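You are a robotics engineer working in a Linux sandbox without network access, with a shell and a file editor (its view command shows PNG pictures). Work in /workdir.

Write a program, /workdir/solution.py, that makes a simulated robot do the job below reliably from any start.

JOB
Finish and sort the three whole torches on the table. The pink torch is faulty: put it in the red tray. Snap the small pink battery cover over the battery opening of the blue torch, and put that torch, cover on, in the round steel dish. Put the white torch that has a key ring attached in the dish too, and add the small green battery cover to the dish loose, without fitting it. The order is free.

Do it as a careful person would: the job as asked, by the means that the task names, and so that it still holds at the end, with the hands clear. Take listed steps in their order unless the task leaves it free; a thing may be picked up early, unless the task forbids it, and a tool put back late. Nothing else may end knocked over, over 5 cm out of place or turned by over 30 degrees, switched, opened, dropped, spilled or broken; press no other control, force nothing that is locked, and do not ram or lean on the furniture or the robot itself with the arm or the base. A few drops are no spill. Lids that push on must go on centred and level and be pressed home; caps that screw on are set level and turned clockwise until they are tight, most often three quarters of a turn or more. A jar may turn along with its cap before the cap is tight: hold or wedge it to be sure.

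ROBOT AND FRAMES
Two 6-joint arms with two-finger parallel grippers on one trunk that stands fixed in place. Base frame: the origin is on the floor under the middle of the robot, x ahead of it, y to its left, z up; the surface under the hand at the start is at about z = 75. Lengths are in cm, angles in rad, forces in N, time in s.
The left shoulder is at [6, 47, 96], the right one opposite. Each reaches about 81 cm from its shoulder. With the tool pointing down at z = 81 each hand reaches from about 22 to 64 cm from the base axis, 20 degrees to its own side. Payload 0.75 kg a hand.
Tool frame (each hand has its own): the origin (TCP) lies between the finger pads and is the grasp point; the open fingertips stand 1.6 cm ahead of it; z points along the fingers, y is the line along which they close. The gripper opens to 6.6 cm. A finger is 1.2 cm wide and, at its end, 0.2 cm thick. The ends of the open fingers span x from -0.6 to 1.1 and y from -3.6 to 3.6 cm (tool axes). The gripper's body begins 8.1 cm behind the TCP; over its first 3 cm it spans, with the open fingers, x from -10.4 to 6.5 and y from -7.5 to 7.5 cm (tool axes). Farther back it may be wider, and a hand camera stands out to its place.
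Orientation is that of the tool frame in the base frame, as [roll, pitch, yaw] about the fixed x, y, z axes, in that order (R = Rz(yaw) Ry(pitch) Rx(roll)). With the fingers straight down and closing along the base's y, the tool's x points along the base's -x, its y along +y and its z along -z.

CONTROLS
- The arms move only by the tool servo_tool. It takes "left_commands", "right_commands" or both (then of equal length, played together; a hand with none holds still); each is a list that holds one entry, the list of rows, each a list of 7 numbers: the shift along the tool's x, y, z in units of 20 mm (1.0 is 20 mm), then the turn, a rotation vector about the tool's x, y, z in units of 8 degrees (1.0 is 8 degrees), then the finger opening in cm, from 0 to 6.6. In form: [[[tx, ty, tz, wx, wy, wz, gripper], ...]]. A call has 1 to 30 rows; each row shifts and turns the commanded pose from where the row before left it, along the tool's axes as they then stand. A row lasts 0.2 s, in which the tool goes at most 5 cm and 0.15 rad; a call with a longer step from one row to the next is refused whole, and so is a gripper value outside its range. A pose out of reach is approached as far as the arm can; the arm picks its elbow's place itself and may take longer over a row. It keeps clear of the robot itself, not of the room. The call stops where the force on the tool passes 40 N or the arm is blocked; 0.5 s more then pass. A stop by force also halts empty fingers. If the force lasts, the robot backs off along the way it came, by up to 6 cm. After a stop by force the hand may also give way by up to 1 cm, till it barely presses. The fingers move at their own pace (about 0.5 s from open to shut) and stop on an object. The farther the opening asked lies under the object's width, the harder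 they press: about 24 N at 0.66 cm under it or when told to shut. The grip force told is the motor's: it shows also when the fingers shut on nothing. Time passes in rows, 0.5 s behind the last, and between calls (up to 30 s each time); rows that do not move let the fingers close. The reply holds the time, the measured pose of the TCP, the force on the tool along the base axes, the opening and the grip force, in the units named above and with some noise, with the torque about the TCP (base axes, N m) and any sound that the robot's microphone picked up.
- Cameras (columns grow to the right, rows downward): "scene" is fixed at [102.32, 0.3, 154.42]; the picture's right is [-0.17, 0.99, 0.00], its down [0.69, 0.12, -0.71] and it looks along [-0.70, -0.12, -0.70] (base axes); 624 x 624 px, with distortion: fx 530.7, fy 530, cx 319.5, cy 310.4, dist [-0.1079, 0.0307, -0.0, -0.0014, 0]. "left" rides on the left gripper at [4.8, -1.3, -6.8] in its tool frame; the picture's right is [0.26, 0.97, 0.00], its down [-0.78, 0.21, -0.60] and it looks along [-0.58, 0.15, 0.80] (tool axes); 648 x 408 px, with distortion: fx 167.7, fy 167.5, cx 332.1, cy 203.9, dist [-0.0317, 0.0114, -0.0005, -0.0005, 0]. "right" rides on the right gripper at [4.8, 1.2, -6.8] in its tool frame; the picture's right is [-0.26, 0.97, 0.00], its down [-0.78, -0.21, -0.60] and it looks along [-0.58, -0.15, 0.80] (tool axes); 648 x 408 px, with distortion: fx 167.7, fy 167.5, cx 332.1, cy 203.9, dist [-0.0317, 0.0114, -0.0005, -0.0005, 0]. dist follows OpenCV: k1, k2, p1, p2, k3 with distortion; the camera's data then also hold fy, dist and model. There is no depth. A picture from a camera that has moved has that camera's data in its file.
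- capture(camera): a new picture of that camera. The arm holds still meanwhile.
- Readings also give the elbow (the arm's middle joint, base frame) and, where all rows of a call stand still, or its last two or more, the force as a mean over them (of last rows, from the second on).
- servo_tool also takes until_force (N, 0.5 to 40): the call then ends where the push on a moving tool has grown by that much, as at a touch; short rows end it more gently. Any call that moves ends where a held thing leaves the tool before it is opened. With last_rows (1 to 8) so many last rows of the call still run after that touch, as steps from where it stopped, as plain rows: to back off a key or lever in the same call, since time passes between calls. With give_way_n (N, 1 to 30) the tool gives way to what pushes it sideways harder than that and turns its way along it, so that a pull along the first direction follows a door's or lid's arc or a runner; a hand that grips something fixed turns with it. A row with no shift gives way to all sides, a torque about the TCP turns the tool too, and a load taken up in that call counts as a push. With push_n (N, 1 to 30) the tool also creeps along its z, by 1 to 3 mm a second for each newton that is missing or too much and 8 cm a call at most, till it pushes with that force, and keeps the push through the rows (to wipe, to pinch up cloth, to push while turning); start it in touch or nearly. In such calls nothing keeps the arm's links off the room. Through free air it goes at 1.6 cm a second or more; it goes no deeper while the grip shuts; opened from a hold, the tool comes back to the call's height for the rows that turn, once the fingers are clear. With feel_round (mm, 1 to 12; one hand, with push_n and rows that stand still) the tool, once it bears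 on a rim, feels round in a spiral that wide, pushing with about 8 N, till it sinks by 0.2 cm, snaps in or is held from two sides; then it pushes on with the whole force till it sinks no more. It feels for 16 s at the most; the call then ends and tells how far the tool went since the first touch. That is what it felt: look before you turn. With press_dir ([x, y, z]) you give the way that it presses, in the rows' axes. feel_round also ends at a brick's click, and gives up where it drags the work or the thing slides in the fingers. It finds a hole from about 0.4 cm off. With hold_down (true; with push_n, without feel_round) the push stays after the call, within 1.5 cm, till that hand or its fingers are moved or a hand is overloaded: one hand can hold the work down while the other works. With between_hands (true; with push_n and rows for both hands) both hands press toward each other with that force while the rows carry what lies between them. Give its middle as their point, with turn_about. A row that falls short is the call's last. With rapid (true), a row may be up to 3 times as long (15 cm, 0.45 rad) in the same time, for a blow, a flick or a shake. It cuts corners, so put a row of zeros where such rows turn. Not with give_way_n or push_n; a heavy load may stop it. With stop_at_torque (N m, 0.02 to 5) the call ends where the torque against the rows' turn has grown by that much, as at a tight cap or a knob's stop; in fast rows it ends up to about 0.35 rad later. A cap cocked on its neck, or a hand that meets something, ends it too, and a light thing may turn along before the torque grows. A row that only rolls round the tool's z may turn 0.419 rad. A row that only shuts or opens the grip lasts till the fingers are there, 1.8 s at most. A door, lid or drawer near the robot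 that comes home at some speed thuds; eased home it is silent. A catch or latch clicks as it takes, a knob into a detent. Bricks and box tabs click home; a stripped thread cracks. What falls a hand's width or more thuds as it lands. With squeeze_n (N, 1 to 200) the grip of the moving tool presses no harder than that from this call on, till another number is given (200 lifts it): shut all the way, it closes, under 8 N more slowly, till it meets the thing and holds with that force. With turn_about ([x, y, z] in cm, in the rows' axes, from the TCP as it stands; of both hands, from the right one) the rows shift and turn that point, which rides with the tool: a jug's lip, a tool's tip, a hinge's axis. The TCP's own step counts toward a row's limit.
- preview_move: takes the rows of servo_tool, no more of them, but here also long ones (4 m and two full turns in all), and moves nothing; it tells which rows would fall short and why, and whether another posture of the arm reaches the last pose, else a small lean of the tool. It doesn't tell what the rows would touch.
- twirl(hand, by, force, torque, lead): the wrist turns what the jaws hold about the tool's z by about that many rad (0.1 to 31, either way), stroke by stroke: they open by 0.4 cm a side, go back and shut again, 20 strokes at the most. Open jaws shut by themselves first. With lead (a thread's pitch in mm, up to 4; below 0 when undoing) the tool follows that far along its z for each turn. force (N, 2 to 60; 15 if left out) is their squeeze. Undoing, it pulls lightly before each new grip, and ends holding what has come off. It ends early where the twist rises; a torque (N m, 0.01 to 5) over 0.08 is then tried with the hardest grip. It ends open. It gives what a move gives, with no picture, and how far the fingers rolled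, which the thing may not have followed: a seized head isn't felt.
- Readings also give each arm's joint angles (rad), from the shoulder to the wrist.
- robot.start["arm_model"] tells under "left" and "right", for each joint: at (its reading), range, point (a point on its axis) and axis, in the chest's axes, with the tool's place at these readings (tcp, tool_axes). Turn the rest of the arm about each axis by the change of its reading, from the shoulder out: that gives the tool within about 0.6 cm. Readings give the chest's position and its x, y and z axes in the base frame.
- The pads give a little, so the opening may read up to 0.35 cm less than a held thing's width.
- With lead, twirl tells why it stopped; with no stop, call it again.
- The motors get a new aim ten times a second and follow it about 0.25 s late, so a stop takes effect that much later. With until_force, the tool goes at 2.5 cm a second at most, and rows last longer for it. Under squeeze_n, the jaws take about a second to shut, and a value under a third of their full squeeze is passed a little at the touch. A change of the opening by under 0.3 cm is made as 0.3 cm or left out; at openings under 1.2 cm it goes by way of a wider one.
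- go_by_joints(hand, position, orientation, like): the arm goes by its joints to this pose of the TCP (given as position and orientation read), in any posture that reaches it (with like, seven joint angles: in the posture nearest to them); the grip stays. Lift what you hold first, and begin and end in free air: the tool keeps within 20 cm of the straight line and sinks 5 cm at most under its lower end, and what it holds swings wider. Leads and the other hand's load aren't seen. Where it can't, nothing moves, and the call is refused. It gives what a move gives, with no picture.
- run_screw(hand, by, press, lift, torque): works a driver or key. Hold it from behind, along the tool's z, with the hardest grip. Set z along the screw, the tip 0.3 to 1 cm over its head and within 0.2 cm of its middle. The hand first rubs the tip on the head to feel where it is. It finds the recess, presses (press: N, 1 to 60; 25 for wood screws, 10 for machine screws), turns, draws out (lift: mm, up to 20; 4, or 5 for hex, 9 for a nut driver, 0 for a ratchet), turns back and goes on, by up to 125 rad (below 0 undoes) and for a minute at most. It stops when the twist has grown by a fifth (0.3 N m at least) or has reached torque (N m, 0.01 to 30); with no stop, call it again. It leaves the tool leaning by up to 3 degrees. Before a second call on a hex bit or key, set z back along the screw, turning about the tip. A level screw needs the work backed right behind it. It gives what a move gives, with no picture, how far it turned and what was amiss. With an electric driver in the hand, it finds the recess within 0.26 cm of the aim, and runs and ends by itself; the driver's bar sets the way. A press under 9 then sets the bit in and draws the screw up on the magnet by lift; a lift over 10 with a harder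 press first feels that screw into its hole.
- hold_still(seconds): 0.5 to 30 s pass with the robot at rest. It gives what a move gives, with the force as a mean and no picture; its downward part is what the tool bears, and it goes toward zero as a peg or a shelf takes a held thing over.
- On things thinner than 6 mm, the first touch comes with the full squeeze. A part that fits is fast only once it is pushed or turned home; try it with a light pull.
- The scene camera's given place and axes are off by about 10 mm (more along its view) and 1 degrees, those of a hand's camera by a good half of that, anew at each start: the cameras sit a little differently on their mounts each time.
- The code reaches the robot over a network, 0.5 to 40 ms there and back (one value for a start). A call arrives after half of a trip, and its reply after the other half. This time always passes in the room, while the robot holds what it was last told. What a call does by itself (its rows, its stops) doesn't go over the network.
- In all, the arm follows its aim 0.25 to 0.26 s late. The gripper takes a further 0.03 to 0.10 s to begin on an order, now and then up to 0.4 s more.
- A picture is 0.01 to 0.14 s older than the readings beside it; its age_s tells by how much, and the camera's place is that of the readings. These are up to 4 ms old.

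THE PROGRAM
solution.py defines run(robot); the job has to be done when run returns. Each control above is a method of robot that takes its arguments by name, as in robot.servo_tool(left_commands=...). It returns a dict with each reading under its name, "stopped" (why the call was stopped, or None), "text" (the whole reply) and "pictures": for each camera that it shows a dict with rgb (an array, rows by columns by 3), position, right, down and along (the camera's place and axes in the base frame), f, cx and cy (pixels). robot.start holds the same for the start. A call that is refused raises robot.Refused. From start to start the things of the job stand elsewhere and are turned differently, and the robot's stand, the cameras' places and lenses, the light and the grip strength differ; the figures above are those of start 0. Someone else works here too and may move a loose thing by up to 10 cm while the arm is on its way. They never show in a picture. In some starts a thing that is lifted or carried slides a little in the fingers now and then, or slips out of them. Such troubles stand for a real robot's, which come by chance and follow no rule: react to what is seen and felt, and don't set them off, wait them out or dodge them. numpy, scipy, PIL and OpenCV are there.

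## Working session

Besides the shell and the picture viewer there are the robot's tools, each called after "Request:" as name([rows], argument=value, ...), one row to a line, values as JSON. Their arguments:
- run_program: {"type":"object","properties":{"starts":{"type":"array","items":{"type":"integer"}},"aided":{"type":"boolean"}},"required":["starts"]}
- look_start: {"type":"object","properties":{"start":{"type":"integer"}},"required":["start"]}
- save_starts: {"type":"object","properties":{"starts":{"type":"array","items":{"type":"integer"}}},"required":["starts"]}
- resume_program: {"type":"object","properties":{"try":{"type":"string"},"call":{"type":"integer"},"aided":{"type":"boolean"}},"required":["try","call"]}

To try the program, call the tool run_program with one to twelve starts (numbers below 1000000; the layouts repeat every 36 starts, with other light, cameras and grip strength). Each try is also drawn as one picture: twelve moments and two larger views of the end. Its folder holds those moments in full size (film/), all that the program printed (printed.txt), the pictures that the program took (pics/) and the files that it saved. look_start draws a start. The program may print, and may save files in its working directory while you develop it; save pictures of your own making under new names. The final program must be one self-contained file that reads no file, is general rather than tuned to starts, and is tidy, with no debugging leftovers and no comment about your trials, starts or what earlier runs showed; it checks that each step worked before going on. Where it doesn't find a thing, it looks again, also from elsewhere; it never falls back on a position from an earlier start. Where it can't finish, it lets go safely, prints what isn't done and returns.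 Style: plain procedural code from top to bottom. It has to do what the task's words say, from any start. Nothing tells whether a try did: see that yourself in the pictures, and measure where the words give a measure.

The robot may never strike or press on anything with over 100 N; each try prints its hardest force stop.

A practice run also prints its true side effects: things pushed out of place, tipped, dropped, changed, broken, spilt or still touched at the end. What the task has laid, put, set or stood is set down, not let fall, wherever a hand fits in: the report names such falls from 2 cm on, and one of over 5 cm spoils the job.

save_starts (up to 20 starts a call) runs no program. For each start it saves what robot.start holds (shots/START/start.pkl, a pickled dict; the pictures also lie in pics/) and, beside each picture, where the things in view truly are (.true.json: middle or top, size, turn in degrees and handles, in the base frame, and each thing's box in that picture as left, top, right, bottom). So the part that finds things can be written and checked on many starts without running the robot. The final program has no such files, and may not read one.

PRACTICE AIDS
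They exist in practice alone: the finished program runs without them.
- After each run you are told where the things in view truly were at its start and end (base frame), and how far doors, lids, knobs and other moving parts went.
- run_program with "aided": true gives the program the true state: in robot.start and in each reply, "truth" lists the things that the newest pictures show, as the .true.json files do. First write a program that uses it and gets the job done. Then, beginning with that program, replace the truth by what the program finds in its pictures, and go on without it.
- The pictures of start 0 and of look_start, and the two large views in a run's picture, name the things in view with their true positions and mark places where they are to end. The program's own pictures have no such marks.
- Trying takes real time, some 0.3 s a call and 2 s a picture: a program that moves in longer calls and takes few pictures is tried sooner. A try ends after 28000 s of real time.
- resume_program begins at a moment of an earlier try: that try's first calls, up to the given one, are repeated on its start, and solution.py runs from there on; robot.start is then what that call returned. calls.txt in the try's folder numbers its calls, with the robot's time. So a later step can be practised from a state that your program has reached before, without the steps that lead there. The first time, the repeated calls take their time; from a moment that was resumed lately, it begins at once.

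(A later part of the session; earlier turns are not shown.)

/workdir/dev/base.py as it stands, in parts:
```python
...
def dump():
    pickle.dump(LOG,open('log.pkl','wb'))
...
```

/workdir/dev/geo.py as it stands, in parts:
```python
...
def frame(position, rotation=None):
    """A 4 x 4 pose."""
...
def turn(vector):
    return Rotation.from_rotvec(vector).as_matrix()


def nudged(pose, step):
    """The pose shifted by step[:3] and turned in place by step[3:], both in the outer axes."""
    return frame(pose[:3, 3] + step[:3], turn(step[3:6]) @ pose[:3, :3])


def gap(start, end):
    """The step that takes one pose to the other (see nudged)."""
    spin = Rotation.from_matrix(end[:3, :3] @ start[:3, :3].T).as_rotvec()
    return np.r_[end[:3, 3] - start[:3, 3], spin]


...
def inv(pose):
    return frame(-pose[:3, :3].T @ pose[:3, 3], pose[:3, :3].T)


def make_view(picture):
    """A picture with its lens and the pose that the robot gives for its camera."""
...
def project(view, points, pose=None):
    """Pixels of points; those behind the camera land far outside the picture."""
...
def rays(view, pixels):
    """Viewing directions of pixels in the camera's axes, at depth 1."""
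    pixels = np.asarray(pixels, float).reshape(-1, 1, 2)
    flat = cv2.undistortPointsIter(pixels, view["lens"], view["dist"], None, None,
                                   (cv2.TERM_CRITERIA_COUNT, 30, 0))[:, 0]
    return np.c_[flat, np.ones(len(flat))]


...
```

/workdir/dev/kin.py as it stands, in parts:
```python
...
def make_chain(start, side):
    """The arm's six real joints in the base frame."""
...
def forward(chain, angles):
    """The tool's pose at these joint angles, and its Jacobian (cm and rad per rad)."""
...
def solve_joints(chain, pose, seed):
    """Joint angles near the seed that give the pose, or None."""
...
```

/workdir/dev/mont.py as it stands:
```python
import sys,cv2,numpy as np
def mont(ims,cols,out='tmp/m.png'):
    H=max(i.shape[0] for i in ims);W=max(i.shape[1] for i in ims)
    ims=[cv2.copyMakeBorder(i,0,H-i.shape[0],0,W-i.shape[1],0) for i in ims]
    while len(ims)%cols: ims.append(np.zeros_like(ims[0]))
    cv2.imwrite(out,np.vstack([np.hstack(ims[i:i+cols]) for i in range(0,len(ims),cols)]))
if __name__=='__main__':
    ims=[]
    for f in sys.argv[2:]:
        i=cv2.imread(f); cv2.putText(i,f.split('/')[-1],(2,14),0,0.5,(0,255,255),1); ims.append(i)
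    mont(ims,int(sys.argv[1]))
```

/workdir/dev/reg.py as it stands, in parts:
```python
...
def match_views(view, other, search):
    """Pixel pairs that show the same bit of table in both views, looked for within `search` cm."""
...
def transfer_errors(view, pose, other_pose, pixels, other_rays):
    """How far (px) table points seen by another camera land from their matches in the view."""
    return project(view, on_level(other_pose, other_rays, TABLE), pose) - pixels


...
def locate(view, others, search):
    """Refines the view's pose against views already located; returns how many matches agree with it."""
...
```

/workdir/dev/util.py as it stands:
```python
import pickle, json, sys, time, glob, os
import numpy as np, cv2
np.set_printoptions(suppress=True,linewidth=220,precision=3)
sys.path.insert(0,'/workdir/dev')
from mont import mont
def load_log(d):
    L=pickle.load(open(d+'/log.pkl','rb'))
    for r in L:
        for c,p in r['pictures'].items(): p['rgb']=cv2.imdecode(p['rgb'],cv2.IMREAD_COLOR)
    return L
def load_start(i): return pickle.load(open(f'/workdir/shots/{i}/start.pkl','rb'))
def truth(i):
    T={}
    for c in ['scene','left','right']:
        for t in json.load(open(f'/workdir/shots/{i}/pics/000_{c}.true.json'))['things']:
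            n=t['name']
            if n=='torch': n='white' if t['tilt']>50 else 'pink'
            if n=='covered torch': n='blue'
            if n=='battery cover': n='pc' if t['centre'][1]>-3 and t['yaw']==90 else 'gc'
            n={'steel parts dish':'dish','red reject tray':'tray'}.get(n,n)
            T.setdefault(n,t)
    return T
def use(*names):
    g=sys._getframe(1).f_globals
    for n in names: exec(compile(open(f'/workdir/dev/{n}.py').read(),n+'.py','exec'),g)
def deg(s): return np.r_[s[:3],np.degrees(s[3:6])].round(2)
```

```bash
cd /workdir; cat $(ls -d runs/* | tail -1)/printed.txt | tr -s ' ' | head -24
```

```text
 err [ 0. 0.12 0.59 1.12 -0.69 0.1 ] want [-515. -429. 599. 1. -180. -516.] miss [ -5.1 -14.5 -4.5 14. 0.5 -9.8] sag [-4. 3. 4. 12. -3. -8.] band [ 2. 13. 11. 13. 6. 3.]
 err [ 0.03 -0.04 0.81 -0.89 -0.69 0.09] want [ 62. 142. -82. 0. -75. 62.] miss [ 0.4 -17.5 0.7 -1. -2.8 2.1] sag [ 0. 2. 8. 0. -5. 2.] band [ 3. 20. 10. 15. 5. 4.]
big err [ 0.03 -0.15 -0.15 -0.2 0.02 -0.13] want [ 12. 274. -65. 108. -161. -606.] miss [ 0.4 5.2 -4.3 2.4 -3.3 -3.1] sag [ 1. 7. 5. 2. -8. -1.] band [ 3. 19. 10. 15. 5. 4.]
big err [ 0.03 0.35 -0.07 0.91 0.05 0.04] want [ -10. -73. 21. -53. 130. 1113.] miss [-1.2 0.9 1.7 -8.6 10.8 2.9] sag [-0. 8. 6. -4. -0. 1.] band [ 3. 19. 9. 12. 2. 3.]
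big err [-0.07 -0.25 0.16 -0.23 0.24 -0.06] want [ 25. 116. -254. 1. 76. -879.] miss [ 1.6 5.2 -14.9 5.7 8.7 -0. ] sag [ 1. 12. -6. 0. 8. 1.] band [ 2. 18. 6. 11. 2. 3.]
big err [ 0.12 0.03 -0.12 0.1 -0.44 -0.05] want [ 31. -122. 375. -7. -294. -40.] miss [ 0.5 1.2 1.9 -8. -5.8 2.8] sag [ 1. 13. -4. -6. 4. 4.] band [ 2. 19. 6. 9. -0. 3.]
big err [ 0.12 0.04 -0.01 0.06 -0.24 0.15] want [ -28. -64. -98. -0. 121. 1006.] miss [-0.7 0.1 0.2 -4.4 -1.9 3.1] sag [ 1. 13. -4. -10. 2. 6.] band [ 2. 19. 6. 9. 0. 3.]
big err [-0.02 0.04 0.16 0.06 0.13 -0.01] want [ 10. 116. -26. -41. -21. -292.] miss [-0.6 -2.1 -1.7 1.4 6. -1.3] sag [ 1. 11. -6. -8. 6. 5.] band [ 2. 19. 6. 9. 2. 2.]
big err [-0.06 0.09 0.06 -0.04 -0.24 -0.23] want [ -9. -167. 130. -9. 33. -442.] miss [ 1.3 -6.2 8.5 -3.4 -5.2 -1.5] sag [ 2. 6. 1. -12. 2. 4.] band [ 2. 18. 4. 8. 3. 2.]
big err [-0.12 -0.04 -0.18 0.04 0.31 -0.03] want [ 39. 108. -70. -40. -100. 697.] miss [ 0.6 3.6 -0.2 4.7 -0.1 -1.7] sag [ 2. 9. 0. -7. 2. 3.] band [ 2. 18. 4. 9. 3. 2.]
small0 err [ 0.01 -0.14 0.17 -0.21 0.11 0.21] want [ -20. -43. 39. 53. 28. -507.] miss [-0.1 0.6 -7. 3.8 4.4 2.1] sag [ 2. 10. -5. -4. 5. 4.] band [ 2. 18. 5. 8. 2. 3.]
small1 err [ 0.07 -0.08 0.16 -0.09 -0.23 -0.21] want [ 0. -1. 7. -4. -4. -2.] miss [ 0.7 -0.9 -4.1 -2.8 1.5 -1.9] sag [ 2. 10. -7. -6. 6. 3.] band [ 2. 18. 5. 6. 3. 3.]
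small2 err [ 0.02 0.01 -0.13 0.03 -0. -0.03] want [-1. 1. 4. 3. -1. 2.] miss [-0.3 2.1 1.1 -0.3 -2.7 -0.8] sag [ 2. 11. -7. -6. 5. 3.] band [ 2. 17. 5. 6. 2. 3.]
small0 err [-0.02 -0.06 0.06 -0.09 0. -0.09] want [-2. 4. 3. 0. -8. -1.] miss [ 0.7 -0.6 -1.3 0.9 0.5 -1.3] sag [ 2. 10. -7. -6. 6. 3.] band [ 2. 17. 5. 6. 2. 3.]
small1 err [-0.02 0.11 -0.05 0.09 -0.11 -0.09] want [-1. 1. 1. -1. -1. 1.] miss [ 0.2 -2.8 6.5 -2.7 -3.4 -0.3] sag [ 2. 10. -5. -7. 6. 3.] band [ 2. 17. 5. 6. 2. 3.]
small2 err [-0.07 0.1 -0.04 0.03 0.11 0.09] want [-0. 3. -6. 3. 3. 0.] miss [-0.4 -2.6 5.9 1.5 -1.7 0.6] sag [ 2. 9. -2. -6. 5. 3.] band [ 2. 17. 8. 5. 3. 3.]
small0 err [ 0.05 0.02 0.1 -0.21 -0.17 0.09] want [ 4. 13. -32. -2. 18. 3.] miss [-0.8 -4.1 3.6 -0.7 -4.2 1.1] sag [ 2. 7. -0. -7. 3. 3.] band [ 3. 18. 9. 5. 3. 3.]
small1 err [-0.03 -0.14 -0.04 -0.32 0. -0.09] want [ 1. 4. -4. 1. 4. -1.] miss [ 0.8 0.8 0. 3.1 -5.6 -1.9] sag [ 2. 8. -0. -6. 1. 2.] band [ 2. 18. 9. 5. 4. 2.]
small2 err [ 0.15 0.12 -0.02 0.21 0. 0.09] want [-1. -1. -0. -3. 6. 2.] miss [-3.1 1.5 -1.9 -2. 3.5 -0.7] sag [ 1. 8. -0. -6. 2. 2.] band [ 2. 18. 9. 4. 3. 2.]
small0 err [-0.1 -0.01 0.21 -0.21 0.06 0.02] want [-2. 5. -1. 2. -7. -4.] miss [ 0.7 -5.8 2.9 3. 0.4 -0. ] sag [ 1. 6. 1. -5. 2. 2.] band [ 2. 19. 9. 4. 3. 2.]
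small1 err [ 0.02 -0.06 -0.06 0.03 -0. -0.09] want [-1. 6. -3. -3. -0. -0.] miss [ 0.4 3.2 -3.5 -0.3 0.8 -1.1] sag [ 1. 8. -0. -5. 2. 2.] band [ 2. 19. 9. 4. 3. 2.]
small2 err [-0.07 0.02 -0.17 0.03 0.11 -0.09] want [-0. -3. 3. 0. -1. 1.] miss [ 0.4 1.5 3.5 1.5 -3.4 -1.8] sag [ 1. 8. 1. -5. 1. 1.] band [ 2. 19. 8. 4. 3. 3.]
small0 err [ 0.04 0.17 -0.03 0.09 0.11 -0.03] want [ 4. -5. 3. -1. 1. 6.] miss [-2.8 -2.1 5. 0.9 -0.4 -3.7] sag [-0. 7. 3. -5. 1. -0.] band [ 2. 19. 7. 4. 3. 3.]
small1 err [-0.02 0.06 0.03 0.21 -0.11 0.15] want [ 3. 2. -5. -1. 0. 4.] miss [ 1.2 -1.1 1. -3.8 2.1 5.2] sag [ 0. 7. 3. -6. 1. 2.] band [ 2. 19. 7. 4. 3. 3.]
```

```bash
cd /workdir; cat >> dev/reg.py <<'E'


def adjust(views, slack):
    """Refines all poses together, so that the table comes out level; slack holds each view's
    likely distance from its given pose (cm and rad)."""
    pairs = []
    for i, view in enumerate(views):
        for j in range(i):
            here, there = match_views(view, views[j], 0.4)
            if len(here) >= 10:
                pairs.append((i, j, here, there, rays(view, here), rays(views[j], there)))
    for _ in range(8):
        normal, slope = np.zeros((6 * len(views),) * 2), np.zeros(6 * len(views))
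        for i, view in enumerate(views):
            weight = np.repeat(slack[i], 3) ** -2.0
            normal[6 * i:6 * i + 6, 6 * i:6 * i + 6] += np.diag(weight)
            slope[6 * i:6 * i + 6] += weight * gap(view["given"], view["pose"])
        for i, j, here, there, rays_here, rays_there in pairs:
            def errors(step):
                one, two = nudged(views[i]["pose"], step[:6]), nudged(views[j]["pose"], step[6:])
                forth = transfer_errors(views[i], one, two, here, rays_there)
                back = transfer_errors(views[j], two, one, there, rays_here)
                return forth, back

            forth, back = errors(np.zeros(12))
            coarser = ((forth ** 2).sum(1) < (back ** 2).sum(1))[:, None]
            now = np.where(coarser, forth, back)
            weight = np.repeat(1 / (0.3 ** 2 + (now ** 2).sum(1)), 2) / 4
            jacobian = np.array([(np.where(coarser, *errors(step)) - now).ravel() / 1e-5
                                 for step in np.eye(12) * 1e-5]).T
            index = np.r_[6 * i:6 * i + 6, 6 * j:6 * j + 6]
            normal[np.ix_(index, index)] += jacobian.T @ (weight[:, None] * jacobian)
            slope[index] += jacobian.T @ (weight * now.ravel())
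        for view, step in zip(views, np.linalg.solve(normal, -slope).reshape(-1, 6)):
            view["pose"] = nudged(view["pose"], step)
    return pairs
E
cat > tmp/a.py <<'E'
import sys; sys.path.insert(0,'dev')
from util import *
use('geo','reg','kin')
L=load_log('runs/007_start4')
sc=make_view(L[0]['pictures']['scene']); V=[sc]; recs=[]
for h in ['left','right']:
    v=make_view(L[0]['pictures'][h]); locate(v,[sc],6); V.append(v)
for r in L[1:]:
    if 'left' in r['pictures']:
        v=make_view(r['pictures']['left']); n=locate(v,[sc],5.0); V.append(v); recs.append((r,v))
t=time.time()
pairs=adjust(V,[(0.8,0.012)]+[(2,.1)]*(len(V)-1)); print(time.time()-t)
print(deg(gap(sc['given'],sc['pose'])))
for i,j,h,th,rh,rt in pairs[:10]:
    e=np.minimum(np.linalg.norm(transfer_errors(V[i],V[i]['pose'],V[j]['pose'],h,rt),axis=1),np.linalg.norm(transfer_errors(V[j],V[j]['pose'],V[i]['pose'],th,rh),axis=1))
    print(i,j,len(h),np.median(e).round(2),end='; ')
print()
for r,v in recs:
    X=inv(r['read'])@v['given']
    tool=v['pose']@inv(X)
    w=dict(v); w['pose']=v['pose'].copy(); n=locate(w,[sc],0.5); w2=dict(v); n2=locate(w2,V[1:3],0.5)
    print(r['read'][:3,3],'err',deg(gap(r['read'],tool)),'X',X[:3,3].round(2),'vs scene only',deg(gap(v['pose'],w['pose'])),deg(gap(v['pose'],w2['pose'])))
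pickle.dump([( {k:x for k,x in r.items() if k!='pictures'},v['pose'],v['given']) for r,v in recs],open('tmp/cal.pkl','wb'))
E
python3 tmp/a.py | tr -s ' '
```

```text
19.44635248184204
[ 0.75 -0.24 -0.47 -0.53 -0.49 -0. ]
1 0 123 0.1; 2 0 157 0.11; 2 1 71 0.12; 3 0 170 0.16; 3 1 136 0.13; 3 2 168 0.15; 4 0 170 0.16; 4 1 164 0.14; 4 2 101 0.19; 4 3 98 0.19; 
[32.85 3.47 84.1 ] err [-0.36 -0.19 0.16 -1.88 0.66 2.88] X [ 4.74 -1.25 -6.75] vs scene only [ 0. 0.01 0. -0.02 -0.01 -0.04] [ 0. 0.01 0. -0.01 0. -0.01]
[32.67 6.73 87.19] err [-0.35 0.19 0.1 -1.54 0. 2.68] X [ 4.73 -1.25 -6.73] vs scene only [ 0. -0. 0.01 -0. -0. 0.05] [ 0. 0.02 0.01 -0.04 0. 0.01]
[34.07 1.95 88.54] err [-0.35 -0.1 0.13 -1.98 0.47 2.63] X [ 4.78 -1.28 -6.74] vs scene only [ 0.02 0. 0.01 -0. 0.06 -0.01] [ 0.03 0.01 0.01 -0.01 0.08 0. ]
[30.92 4.57 84.05] err [-0.35 -0.16 0.16 -2.05 0.61 2.83] X [ 4.76 -1.26 -6.72] vs scene only [-0. 0.01 0. -0.02 -0. -0.01] [ 0.01 0.01 -0. -0.01 0.01 -0.01]
[32.81 4.34 89.97] err [-0.35 0.28 0.14 -1.79 0.33 2.67] X [ 4.76 -1.31 -6.75] vs scene only [ 0.02 0.02 0.01 -0.05 0.04 0.04] [ 0. 0.01 0.01 -0.02 0.01 0.01]
[33.11 4.37 84.97] err [-0.33 0.11 0.15 -1.92 0.24 2.69] X [ 4.74 -1.3 -6.73] vs scene only [-0.01 0.01 0. -0.02 -0.04 0.02] [-0.01 0.01 0.01 -0.03 -0.02 0. ]
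[31.86 7.43 89.66] err [-0.35 -0.01 0.09 -2.07 0.34 2.68] X [ 4.7 -1.29 -6.76] vs scene only [-0. 0. 0. -0.01 0. -0.01] [ 0.04 0.02 0.01 -0.04 0.11 -0.02]
[32.45 3.99 86.17] err [-0.35 0.2 0.14 -2. 0.31 2.65] X [ 4.75 -1.3 -6.77] vs scene only [-0. -0.01 0. -0. -0.02 0.04] [-0. 0.01 0.01 -0.03 -0.01 0. ]
[31.77 5.21 87.04] err [-0.31 0.03 0.15 -2.05 0.4 2.74] X [ 4.73 -1.29 -6.75] vs scene only [ 0.01 0.02 0.01 -0.04 0.02 -0.01] [ 0.01 0. 0.01 -0.01 0.03 -0.01]
[31.77 5.33 86.7 ] err [-0.31 0.04 0.12 -2.04 0.41 2.73] X [ 4.74 -1.32 -6.76] vs scene only [-0.01 0.01 -0. -0.02 -0.01 -0.02] [ 0. 0.01 0. -0.01 0.02 -0.02]
[32.05 4.91 86.95] err [-0.33 0.04 0.13 -2.06 0.4 2.72] X [ 4.74 -1.29 -6.75] vs scene only [ 0.01 0.02 0. -0.04 0.02 -0.01] [ 0.01 -0. 0.01 -0. 0.03 -0.01]
[32.11 4.86 86.56] err [-0.32 0.05 0.15 -2.07 0.41 2.73] X [ 4.7 -1.29 -6.75] vs scene only [ 0. 0.02 0.01 -0.03 0.01 -0.03] [ 0.01 -0. 0.01 -0. 0.02 -0.02]
[31.93 4.84 86.83] err [-0.32 0.02 0.15 -2.06 0.41 2.72] X [ 4.73 -1.28 -6.76] vs scene only [ 0.01 0.01 0.01 -0.03 0.02 -0.01] [ 0. 0. 0.01 -0. 0.02 -0.01]
[31.96 4.97 87.06] err [-0.32 0.03 0.14 -2.05 0.4 2.73] X [ 4.72 -1.28 -6.75] vs scene only [-0. 0.01 0. -0.02 -0.01 -0.01] [ 0.01 0. 0.01 -0.01 0.02 -0.01]
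[31.74 5.38 87.03] err [-0.32 0.04 0.13 -2.06 0.4 2.73] X [ 4.76 -1.3 -6.73] vs scene only [ 0. 0.01 0. -0.02 0.02 -0. ] [ 0. 0. 0. -0.01 0.02 -0.01]
[31.78 4.98 87.36] err [-0.33 0.03 0.15 -2.04 0.42 2.71] X [ 4.72 -1.27 -6.75] vs scene only [ 0. 0.02 0. -0.04 0.02 -0.02] [ 0.01 0. 0.01 -0.01 0.04 -0.01]
```

```bash
cd /workdir; cat > tmp/a.py <<'E'
import sys; sys.path.insert(0,'dev')
from util import *
L=load_log('runs/005_start12')
F=[r for r in L if r['tag']=='capfinger']
ims=[F[i]['pictures'][F[i]['side']]['rgb'][...,::-1] for i in (0,2,4,5)]
ims=[(255*(i/255.)**0.6).astype(np.uint8) for i in ims]
z=[cv2.resize(i[130:232,250:412],None,fx=4,fy=4,interpolation=cv2.INTER_CUBIC) for i in ims]
C=[r for r in L if r['tag']=='capcover']
use('geo')
cs=[]
for r in C:
    v=make_view(r['pictures']['left']); im=v['rgb'].astype(int); m=((im[...,0]>180)&(im[...,2]>150)&(im[...,0]-im[...,1]>25)).astype(np.uint8)
    n,lab,st,ce=cv2.connectedComponentsWithStats(m); p=project(v,np.array([40,5,75.2])); k=1+np.argmin(np.linalg.norm(ce[1:]-p,axis=1)+1000*(st[1:,4]<100)); c=ce[k]
    cs.append(cv2.warpAffine(v['rgb'][...,::-1],np.array([[4,0,162-4*c[0]],[0,4,204-4*c[1]]]),(324,408),flags=cv2.INTER_CUBIC))
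cs.append(cs[0])
mont([ims[0],z[0],ims[1],z[1],ims[3],z[2]]+[np.hstack(cs[i:i+2]) for i in range(0,8,2)],2)
E
python3 tmp/a.py | tr -s ' '
```

```text
(no output)
```

View /workdir/tmp/m.png

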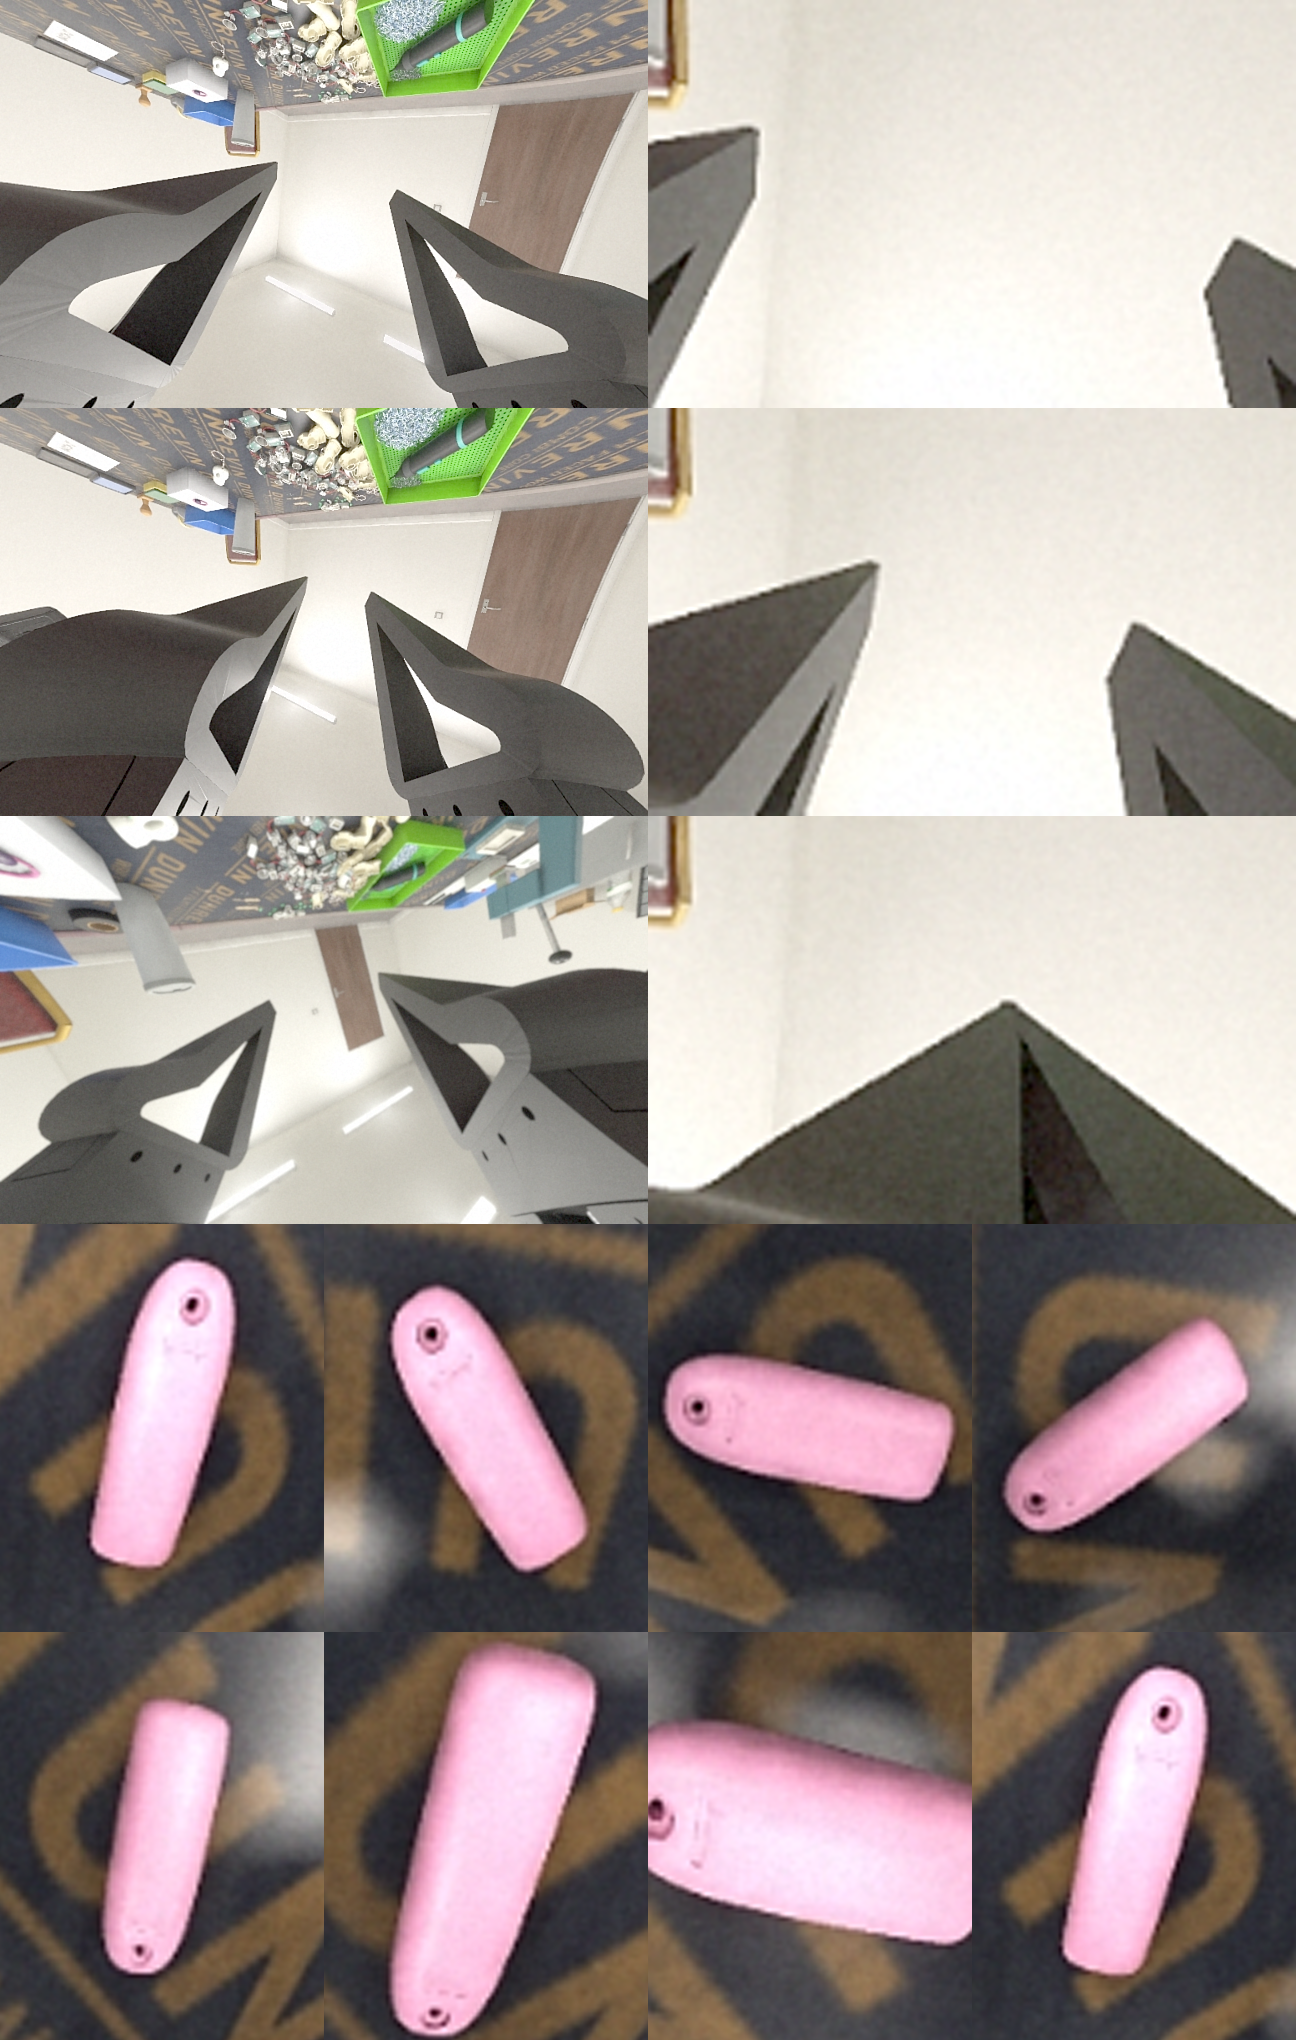

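```bash
cd /workdir; cat > tmp/a.py <<'E'
import sys; sys.path.insert(0,'dev')
from util import *
use('geo')
L=load_log('runs/005_start12')
F=[r for r in L if r['tag']=='capfinger']
def fitline(P):
    c=P.mean(0); u,s,vt=np.linalg.svd(P-c); n=vt[1]; return np.r_[n,-n@c], s[1]/np.sqrt(len(P))
for side in ['left','right']:
  obs=[]
  for r in F:
    if r['side']!=side or r['opening']<1: continue
    v=make_view(r['pictures'][side]); g=cv2.resize(v['rgb'].astype(np.float32).mean(2),None,fx=6,fy=6,interpolation=cv2.INTER_CUBIC)
    m=(g<(35+np.percentile(g[900:1300,1900:2100],60))/2).astype(np.uint8); m[:850]=0
    if side=='right': m[:1000]=m[:1000]*(g[:1000]<65)
    cs,_=cv2.findContours(m,cv2.RETR_EXTERNAL,cv2.CHAIN_APPROX_NONE)
    P=np.vstack([c[:,0] for c in cs if cv2.contourArea(c)>20000]).astype(float); P=(P+.5)/6-.5
    X=inv(r['read'])@v['given']
    out={}
    for s in (-1,1):
        exp=project(v,np.array([0.6,s*r['opening']/2,1.6]),X)
        Q=P[np.linalg.norm(P-exp,axis=1)<16]; A=Q[np.argmin(Q[:,1]+0.5*s*Q[:,0])]
        N=rays(v,P)[:,:2]; d=np.linalg.norm(P-A,axis=1)
        o=P-A; ang=np.degrees(np.arctan2(o[:,1],s*o[:,0]))
        l1,e1=fitline(N[(d>3)&(d<22)&(ang<55)&(ang>-10)])
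        l2,e2=fitline(N[(d>2.5)&(d<9)&(ang>55)])
        l3,e3=fitline(N[(d>19)&(d<70)&(ang>55)&(ang<125)&(np.abs(o[:,0])<45)&((P[:,0]-330)*s>-25*(r['opening']<3)-(o[:,1]*0.35 if r['opening']<3 else 0))] if r['opening']>3 else N[(d>19)&(d<30)&(ang>55)&(ang<115)])
        a=np.cross(l1,l2); b=np.cross(l2,l3)
        print(side,r['opening'],s,A.round(1),exp.round(1),np.array([e1,e2,e3])*168)
        if max(e1,e2,e3)*168<0.5: obs.append((s,r['opening'],a/a[2],b/b[2],l1,l3))
  for nm,k in (('A',2),('B',3)):
    for s in (-1,1):
        M=[];y=[]
        for o in obs:
            if o[0]!=s: continue
            d=X[:3,:3]@o[k]; d/=np.linalg.norm(d); Pm=np.eye(3)-np.outer(d,d)
            M.append(Pm); y.append(Pm@(X[:3,3]-[0,s*o[1]/2,0]))
        if len(M)>1:
            x,res,*_=np.linalg.lstsq(np.vstack(M),np.concatenate(y),rcond=None); print(side,nm,s,x,np.sqrt(res),len(M))
E
python3 tmp/a.py | tr -s ' '
```

```text
left 6.6 -1 [276.9 161.9] [274. 162.6] [0.112 0.097 0.09 ]
left 6.6 1 [396.2 189.2] [389. 190.1] [0.091 0.082 0.153]
left 5.0 -1 [292.6 165.4] [289.1 165.9] [0.096 0.078 0.115]
left 5.0 1 [383.2 186.1] [375.8 186.8] [0.081 0.054 0.17 ]
left 3.5 -1 [306.9 168.4] [302.9 169.4] [0.082 0.068 0.108]
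left 3.5 1 [370.9 183.2] [363.6 184. ] [0.082 0.083 0.132]
left 2.01 -1 [320.8 171.4] [317. 173.3] [0.096 0.096 0.107]
left 2.01 1 [357.9 180.4] [351.9 181.7] [0.065 0.095 0.123]
left A -1 [0.94 0.197 1.341] [0.058] 4
left A 1 [0.946 0.217 1.378] [0.017] 4
left B -1 [ 0.706 0.333 -0.397] [0.807] 4
left B 1 [-0.036 0.195 1.281] [0.051] 4
right 6.6 -1 [268.9 184.1] [274.9 189.2] [0.113 0.077 0.081]
right 6.6 1 [379.4 157.4] [389.4 162.1] [ 3.358 0. 13.646]
right 5.0 -1 [281.1 181.2] [287.2 186.3] [0.073 0.06 0.09 ]
right 5.0 1 [365.1 158.8] [373.9 165.7] [1.068 1.97 6.172]
right 3.5 -1 [292.6 178.2] [299.3 183. ] [0.062 0.062 0.093]
right 3.5 1 [352.2 161.1] [360.2 168.5] [0.262 0.789 5.66 ]
right 2.01 -1 [304.1 175.2] [311.6 180.7] [0.077 0.072 0.093]
right 2.01 1 [331.8 166.2] [346.5 172.4] [0.3 0.109 0.062]
right A -1 [ 0.818 -0.454 2.197] [0.013] 4
right B -1 [-0.185 -0.485 2.198] [0.05] 4
```

```bash
cd /workdir; cat > dev/arm.py <<'E'


# ---------------------------------------------------------------- moving an arm
# The joints are soft and have friction: a joint rests `sag` off its aim, and trails it by `band`
# against the way it last went. Both are learnt while moving and taken out of the commands.
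# `drift` is the step from the pose that is read to where the hand camera shows the tool to be.

STRAIGHT_DOWN = np.diag([-1.0, 1.0, -1.0])
JOINT_STEP = np.array([0.05, 0.045, 0.06, 0.09, 0.09, 0.13])      # rad in one row
WIDE = 6.6


def make_arm(robot, side):
    chain = make_chain(robot.start, side)
    arm = {"robot": robot, "side": side, "chain": chain, "joints": chain["at"], "grip": WIDE, "drift": np.zeros(6),
           "sag": np.array([0, 0.012, 0.005, 0, 0, 0]), "band": np.array([3, 17, 9, 7, 4, 3]) / 1000,
           "doubt": np.tile(np.diag([0.008, 0.004]) ** 2, (6, 1, 1)), "heard": ""}
    take_readings(arm, robot.start)
    arm["aim"] = arm["read"]
    arm["mount"] = inv(arm["read"]) @ make_view(robot.start["pictures"][side])["given"]
    return arm


def take_readings(arm, reply):
    side = arm["side"]
    arm["read"] = frame(reply[side + "_position"], Rotation.from_euler("xyz", reply[side + "_orientation"]).as_matrix())
    angles = np.array(reply[side + "_joint angles"])[arm["chain"]["real"]]
    solved = solve_joints(arm["chain"], arm["read"], angles)
    arm["joints"] = angles if solved is None else solved
    arm["opening"], arm["force"] = reply[side + "_opening"], np.array(reply[side + "_force"])


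def tool_pose(arm):
    """Where the tool truly is."""
    return nudged(arm["read"], arm["drift"])


def hand(position, yaw, lean=(0, 0)):
    """A tool pose: fingers down and turned by yaw, then leant so that they point toward lean (x, y in rad)."""
    return frame(position, turn([lean[1], -lean[0], 0]) @ turn([0, 0, yaw]) @ STRAIGHT_DOWN)


def yaw_and_lean(pose):
    along = pose[:3, 2]
    flat = np.linalg.norm(along[:2])
    lean = along[:2] / max(flat, 1e-9) * np.arctan2(flat, -along[2])
    upright = turn([-lean[1], lean[0], 0]) @ pose[:3, :3] @ STRAIGHT_DOWN
    return np.arctan2(upright[1, 0], upright[0, 0]), lean


def wrapped(angle):
    return (angle + np.pi) % (2 * np.pi) - np.pi


def raised(pose, height):
    return frame(pose[:3, 3] + [0, 0, height], pose[:3, :3])


def within_range(chain, angles, margin):
    return angles is not None and bool(np.all((angles > chain["range"][:, 0] + margin)
                                              & (angles < chain["range"][:, 1] - margin)))


def joints_for(arm, pose):
    """The joint angles for a true tool pose, or None where it is out of reach."""
    chain = arm["chain"]
    goal = nudged(pose, -arm["drift"])
    outward = goal[:2, 3] - chain["points"][0, :2]
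    bearing = np.arctan2(outward[1], outward[0])
    seed = np.array([bearing * chain["axes"][0, 2], 0.5, 1.4, 0, 1.2, 0])
    upright = forward(chain, seed)
    seed[5] = wrapped(yaw_and_lean(goal)[0] - yaw_and_lean(upright[0])[0]) * np.sign(upright[1][5, 5])
    angles = solve_joints(chain, goal, seed)
    if angles is not None:
        angles[5] = wrapped(angles[5])
    return angles if within_range(chain, angles, 0.03) else None


def joint_path(arm, start, angles, end, step):
    """Joint angles along the straight way between two read poses, with the wrist turning whichever
    way its range allows; None where there is no such way."""
    (yaw, lean), (end_yaw, end_lean) = yaw_and_lean(start), yaw_and_lean(end)
    short = wrapped(end_yaw - yaw)
    for swing in (short, short - np.copysign(2 * np.pi, short)):
        count = int(np.ceil(max(np.linalg.norm(end[:3, 3] - start[:3, 3]) / step, abs(swing) / 0.12,
                                np.linalg.norm(end_lean - lean) / 0.07, 1)))
        path = [angles]
        for part in np.arange(1, count + 1) / count:
            pose = hand(start[:3, 3] + part * (end[:3, 3] - start[:3, 3]), yaw + part * swing,
                        lean + part * (end_lean - lean))
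            solved = solve_joints(arm["chain"], pose, path[-1])
            if not (within_range(arm["chain"], solved, 0.01) or part < 0.2 and solved is not None):
                break
            pieces = int(np.ceil(max(np.max(np.abs(solved - path[-1]) / JOINT_STEP), 1)))
            path += list(np.linspace(path[-1], solved, pieces + 1)[1:])
        else:
            return path[1:]
    return None


def rows_between(start, aims, grip):
    """servo_tool rows that take the commanded pose through the aims, and the pose after each row."""
    rows, poses = [], []
    for aim in aims:
        whole = gap(start, aim)
        count = int(np.ceil(max(np.linalg.norm(whole[:3]) / 4.8, np.linalg.norm(whole[3:]) / 0.145, 1)))
        for _ in range(count):
            step = start[:3, :3].T @ (whole / count).reshape(2, 3).T
            rows.append([*map(float, step[:, 0] / 2), *map(float, step[:, 1] / np.radians(8)), float(grip)])
            start = nudged(start, whole / count)
            poses.append(start)
    return rows, poses


def send(arm, aims, **options):
    """Commands the aims one after the other; tells whether all were played."""
    rows, poses = rows_between(arm["aim"], aims, arm["grip"])
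    for first in range(0, len(rows), 30):
        reply = arm["robot"].servo_tool(**{arm["side"] + "_commands": [rows[first:first + 30]]}, **options)
        take_readings(arm, reply)
        arm["aim"] = poses[:first + 30][-1]
        arm["heard"] += reply["text"]
        if reply["stopped"] or "out of reach" in reply["text"]:
            arm["aim"] = arm["read"] if reply["stopped"] else forward(arm["chain"], arm["joints"] - arm["sag"])[0]
            arm["doubt"][:, 0, 0] += 0.01 ** 2
            return False
    return True


def follow(arm, path, **options):
    """Leads the joints along a path, ahead by their friction, then eases the aims to where they rest."""
    start, anchor, way, aims = arm["joints"], arm["joints"], np.zeros(6), []
    for angles in path:
        moving = np.abs(angles - anchor) > 0.0008
        way = np.where(moving, np.sign(angles - anchor), way)
        anchor = np.where(moving, angles, anchor)
        led = angles - arm["sag"] + way * arm["band"]
        aims.append(forward(arm["chain"], led)[0])
    if not send(arm, aims + [aims[-1]] * 3 + [forward(arm["chain"], path[-1] - arm["sag"])[0]], **options):
        return False
    travel = min(np.abs(path[-1] - start)[:5].max(), 0.5)
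    arm["doubt"] += np.diag([0.02 * travel + 0.0005, 0.004 * travel + 0.0002]) ** 2
    for joint in np.flatnonzero(way):
        sight, doubt = np.array([1, -way[joint]]), arm["doubt"][joint]
        surprise = arm["joints"][joint] - path[-1][joint]
        gain = doubt @ sight / (sight @ doubt @ sight + 0.002 ** 2)
        arm["sag"][joint] += gain[0] * surprise
        arm["band"][joint] = max(arm["band"][joint] + gain[1] * surprise, 0.001)
        doubt -= np.outer(gain, sight @ doubt)
    return True


def move(arm, *poses, step=2.0, **options):
    """Takes the tool through true poses in straight lines; tells whether it got through."""
    start, path = arm["read"], [arm["joints"]]
    for pose in poses:
        end = nudged(pose, -arm["drift"])
        piece = joint_path(arm, start, path[-1], end, step)
        if piece is None:
            return False
        start, path = end, path + piece
    return follow(arm, path[1:], **options)


def set_grip(arm, opening, squeeze=200):
    arm["grip"] = opening
    send(arm, [arm["aim"]] * 3, squeeze_n=squeeze)
E
cat > dev/hook.py <<'E'


# ---- development only
import pickle, time, os, traceback
np.set_printoptions(suppress=True,linewidth=220,precision=3)
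LOG=[]
def deg(s): return np.r_[s[:3],np.degrees(s[3:6])].round(2)
def log(tag,r,**extra):
    d={k:v for k,v in r.items() if k not in('pictures',)}
    d['pictures']={c:{k:(cv2.imencode('.png',v)[1] if k=='rgb' else v) for k,v in p.items()} for c,p in r.get('pictures',{}).items()}
    d['tag']=tag; d.update(extra); LOG.append(d)
    return r
def note(**k): LOG[-1].update({a:(b.copy() if hasattr(b,'copy') else b) for a,b in k.items()})
def dump(): pickle.dump(LOG,open('log.pkl','wb'))
class Spy:
    def __init__(s,robot): s.robot=robot; s.start=robot.start; s.Refused=robot.Refused; log('start',robot.start)
    def __getattr__(s,name):
        def f(**k):
            r=getattr(s.robot,name)(**k); log(name,r,args=k)
            if name!='preview_move':
                ex=[l for l in r['text'].split('\n') if not l.startswith(('left_','right_','chest','clock','left joints','right joints','taken','stops so far'))]
                if ex: print('   !!',len(LOG)-1,' | '.join(ex)[:300])
            return r
        return f
def tr(name=None):
    for r in LOG[::-1]:
        if r.get('truth'):
            o=[t for t in r['truth'] if t['name']==name]
            if o: return o
    return []
E
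cat > dev/e6.py <<'E'
def run(robot):
    robot=Spy(robot)
    try:
        A=[make_arm(robot,s) for s in ('left','right')]
        for a,s in zip(A,(1,-1)):
            print(move(a,hand([30,22*s,102],0)))
        for a,s in zip(A,(1,-1)):
            u=np.array([0.85,-s*0.52]); p=hand([48,20*s,103],-s*0.55,u*1.0)
            print(move(a,p),deg(gap(p,tool_pose(a))))
            for g in (6.6,4.5,2.5):
                set_grip(a,g); robot.capture(camera=a['side']); note(finger=True,side=a['side'],opening=a['opening'],mount=a['mount'])
            set_grip(a,6.6)
            print(move(a,hand([33,s*14,95],0))); robot.capture(camera=a['side']); note(key=True,side=a['side'])
        blue=tr('covered torch')[0]; c=np.array(blue['centre'])
        d=[np.linalg.norm(c[:2]-a['chain']['points'][0,:2]) for a in A]
        a=A[int(np.argmin(d))]; o=A[1-int(np.argmin(d))]
        if min(d)<48:
            move(o,hand([30,35*(1 if o['side']=='left' else -1),100],0))
            b=c[:2]-a['chain']['points'][0,:2]; b=np.arctan2(b[1],b[0])
            move(a,hand(c+[0,0,12],b))
            for yaw in np.arange(-2.7,2.8,0.6)+b:
                u=np.array([np.cos(yaw),np.sin(yaw),0])
                for dd,z,ln in ((0,5,0),(5,5,0),(8,4.5,0.3)):
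                    p=hand(c+dd*u+[0,0,z],yaw,u[:2]*ln)
                    ok=move(a,p); print(ok,deg(gap(p,tool_pose(a))))
                    if ok: robot.capture(camera=a['side']); note(torch=True,side=a['side'])
                move(a,hand(c+[0,0,8],yaw))
    except Exception: traceback.print_exc()
    dump()
E
cat dev/geo.py dev/kin.py dev/arm.py dev/hook.py dev/e6.py > solution.py
```

```text
(no output)
```

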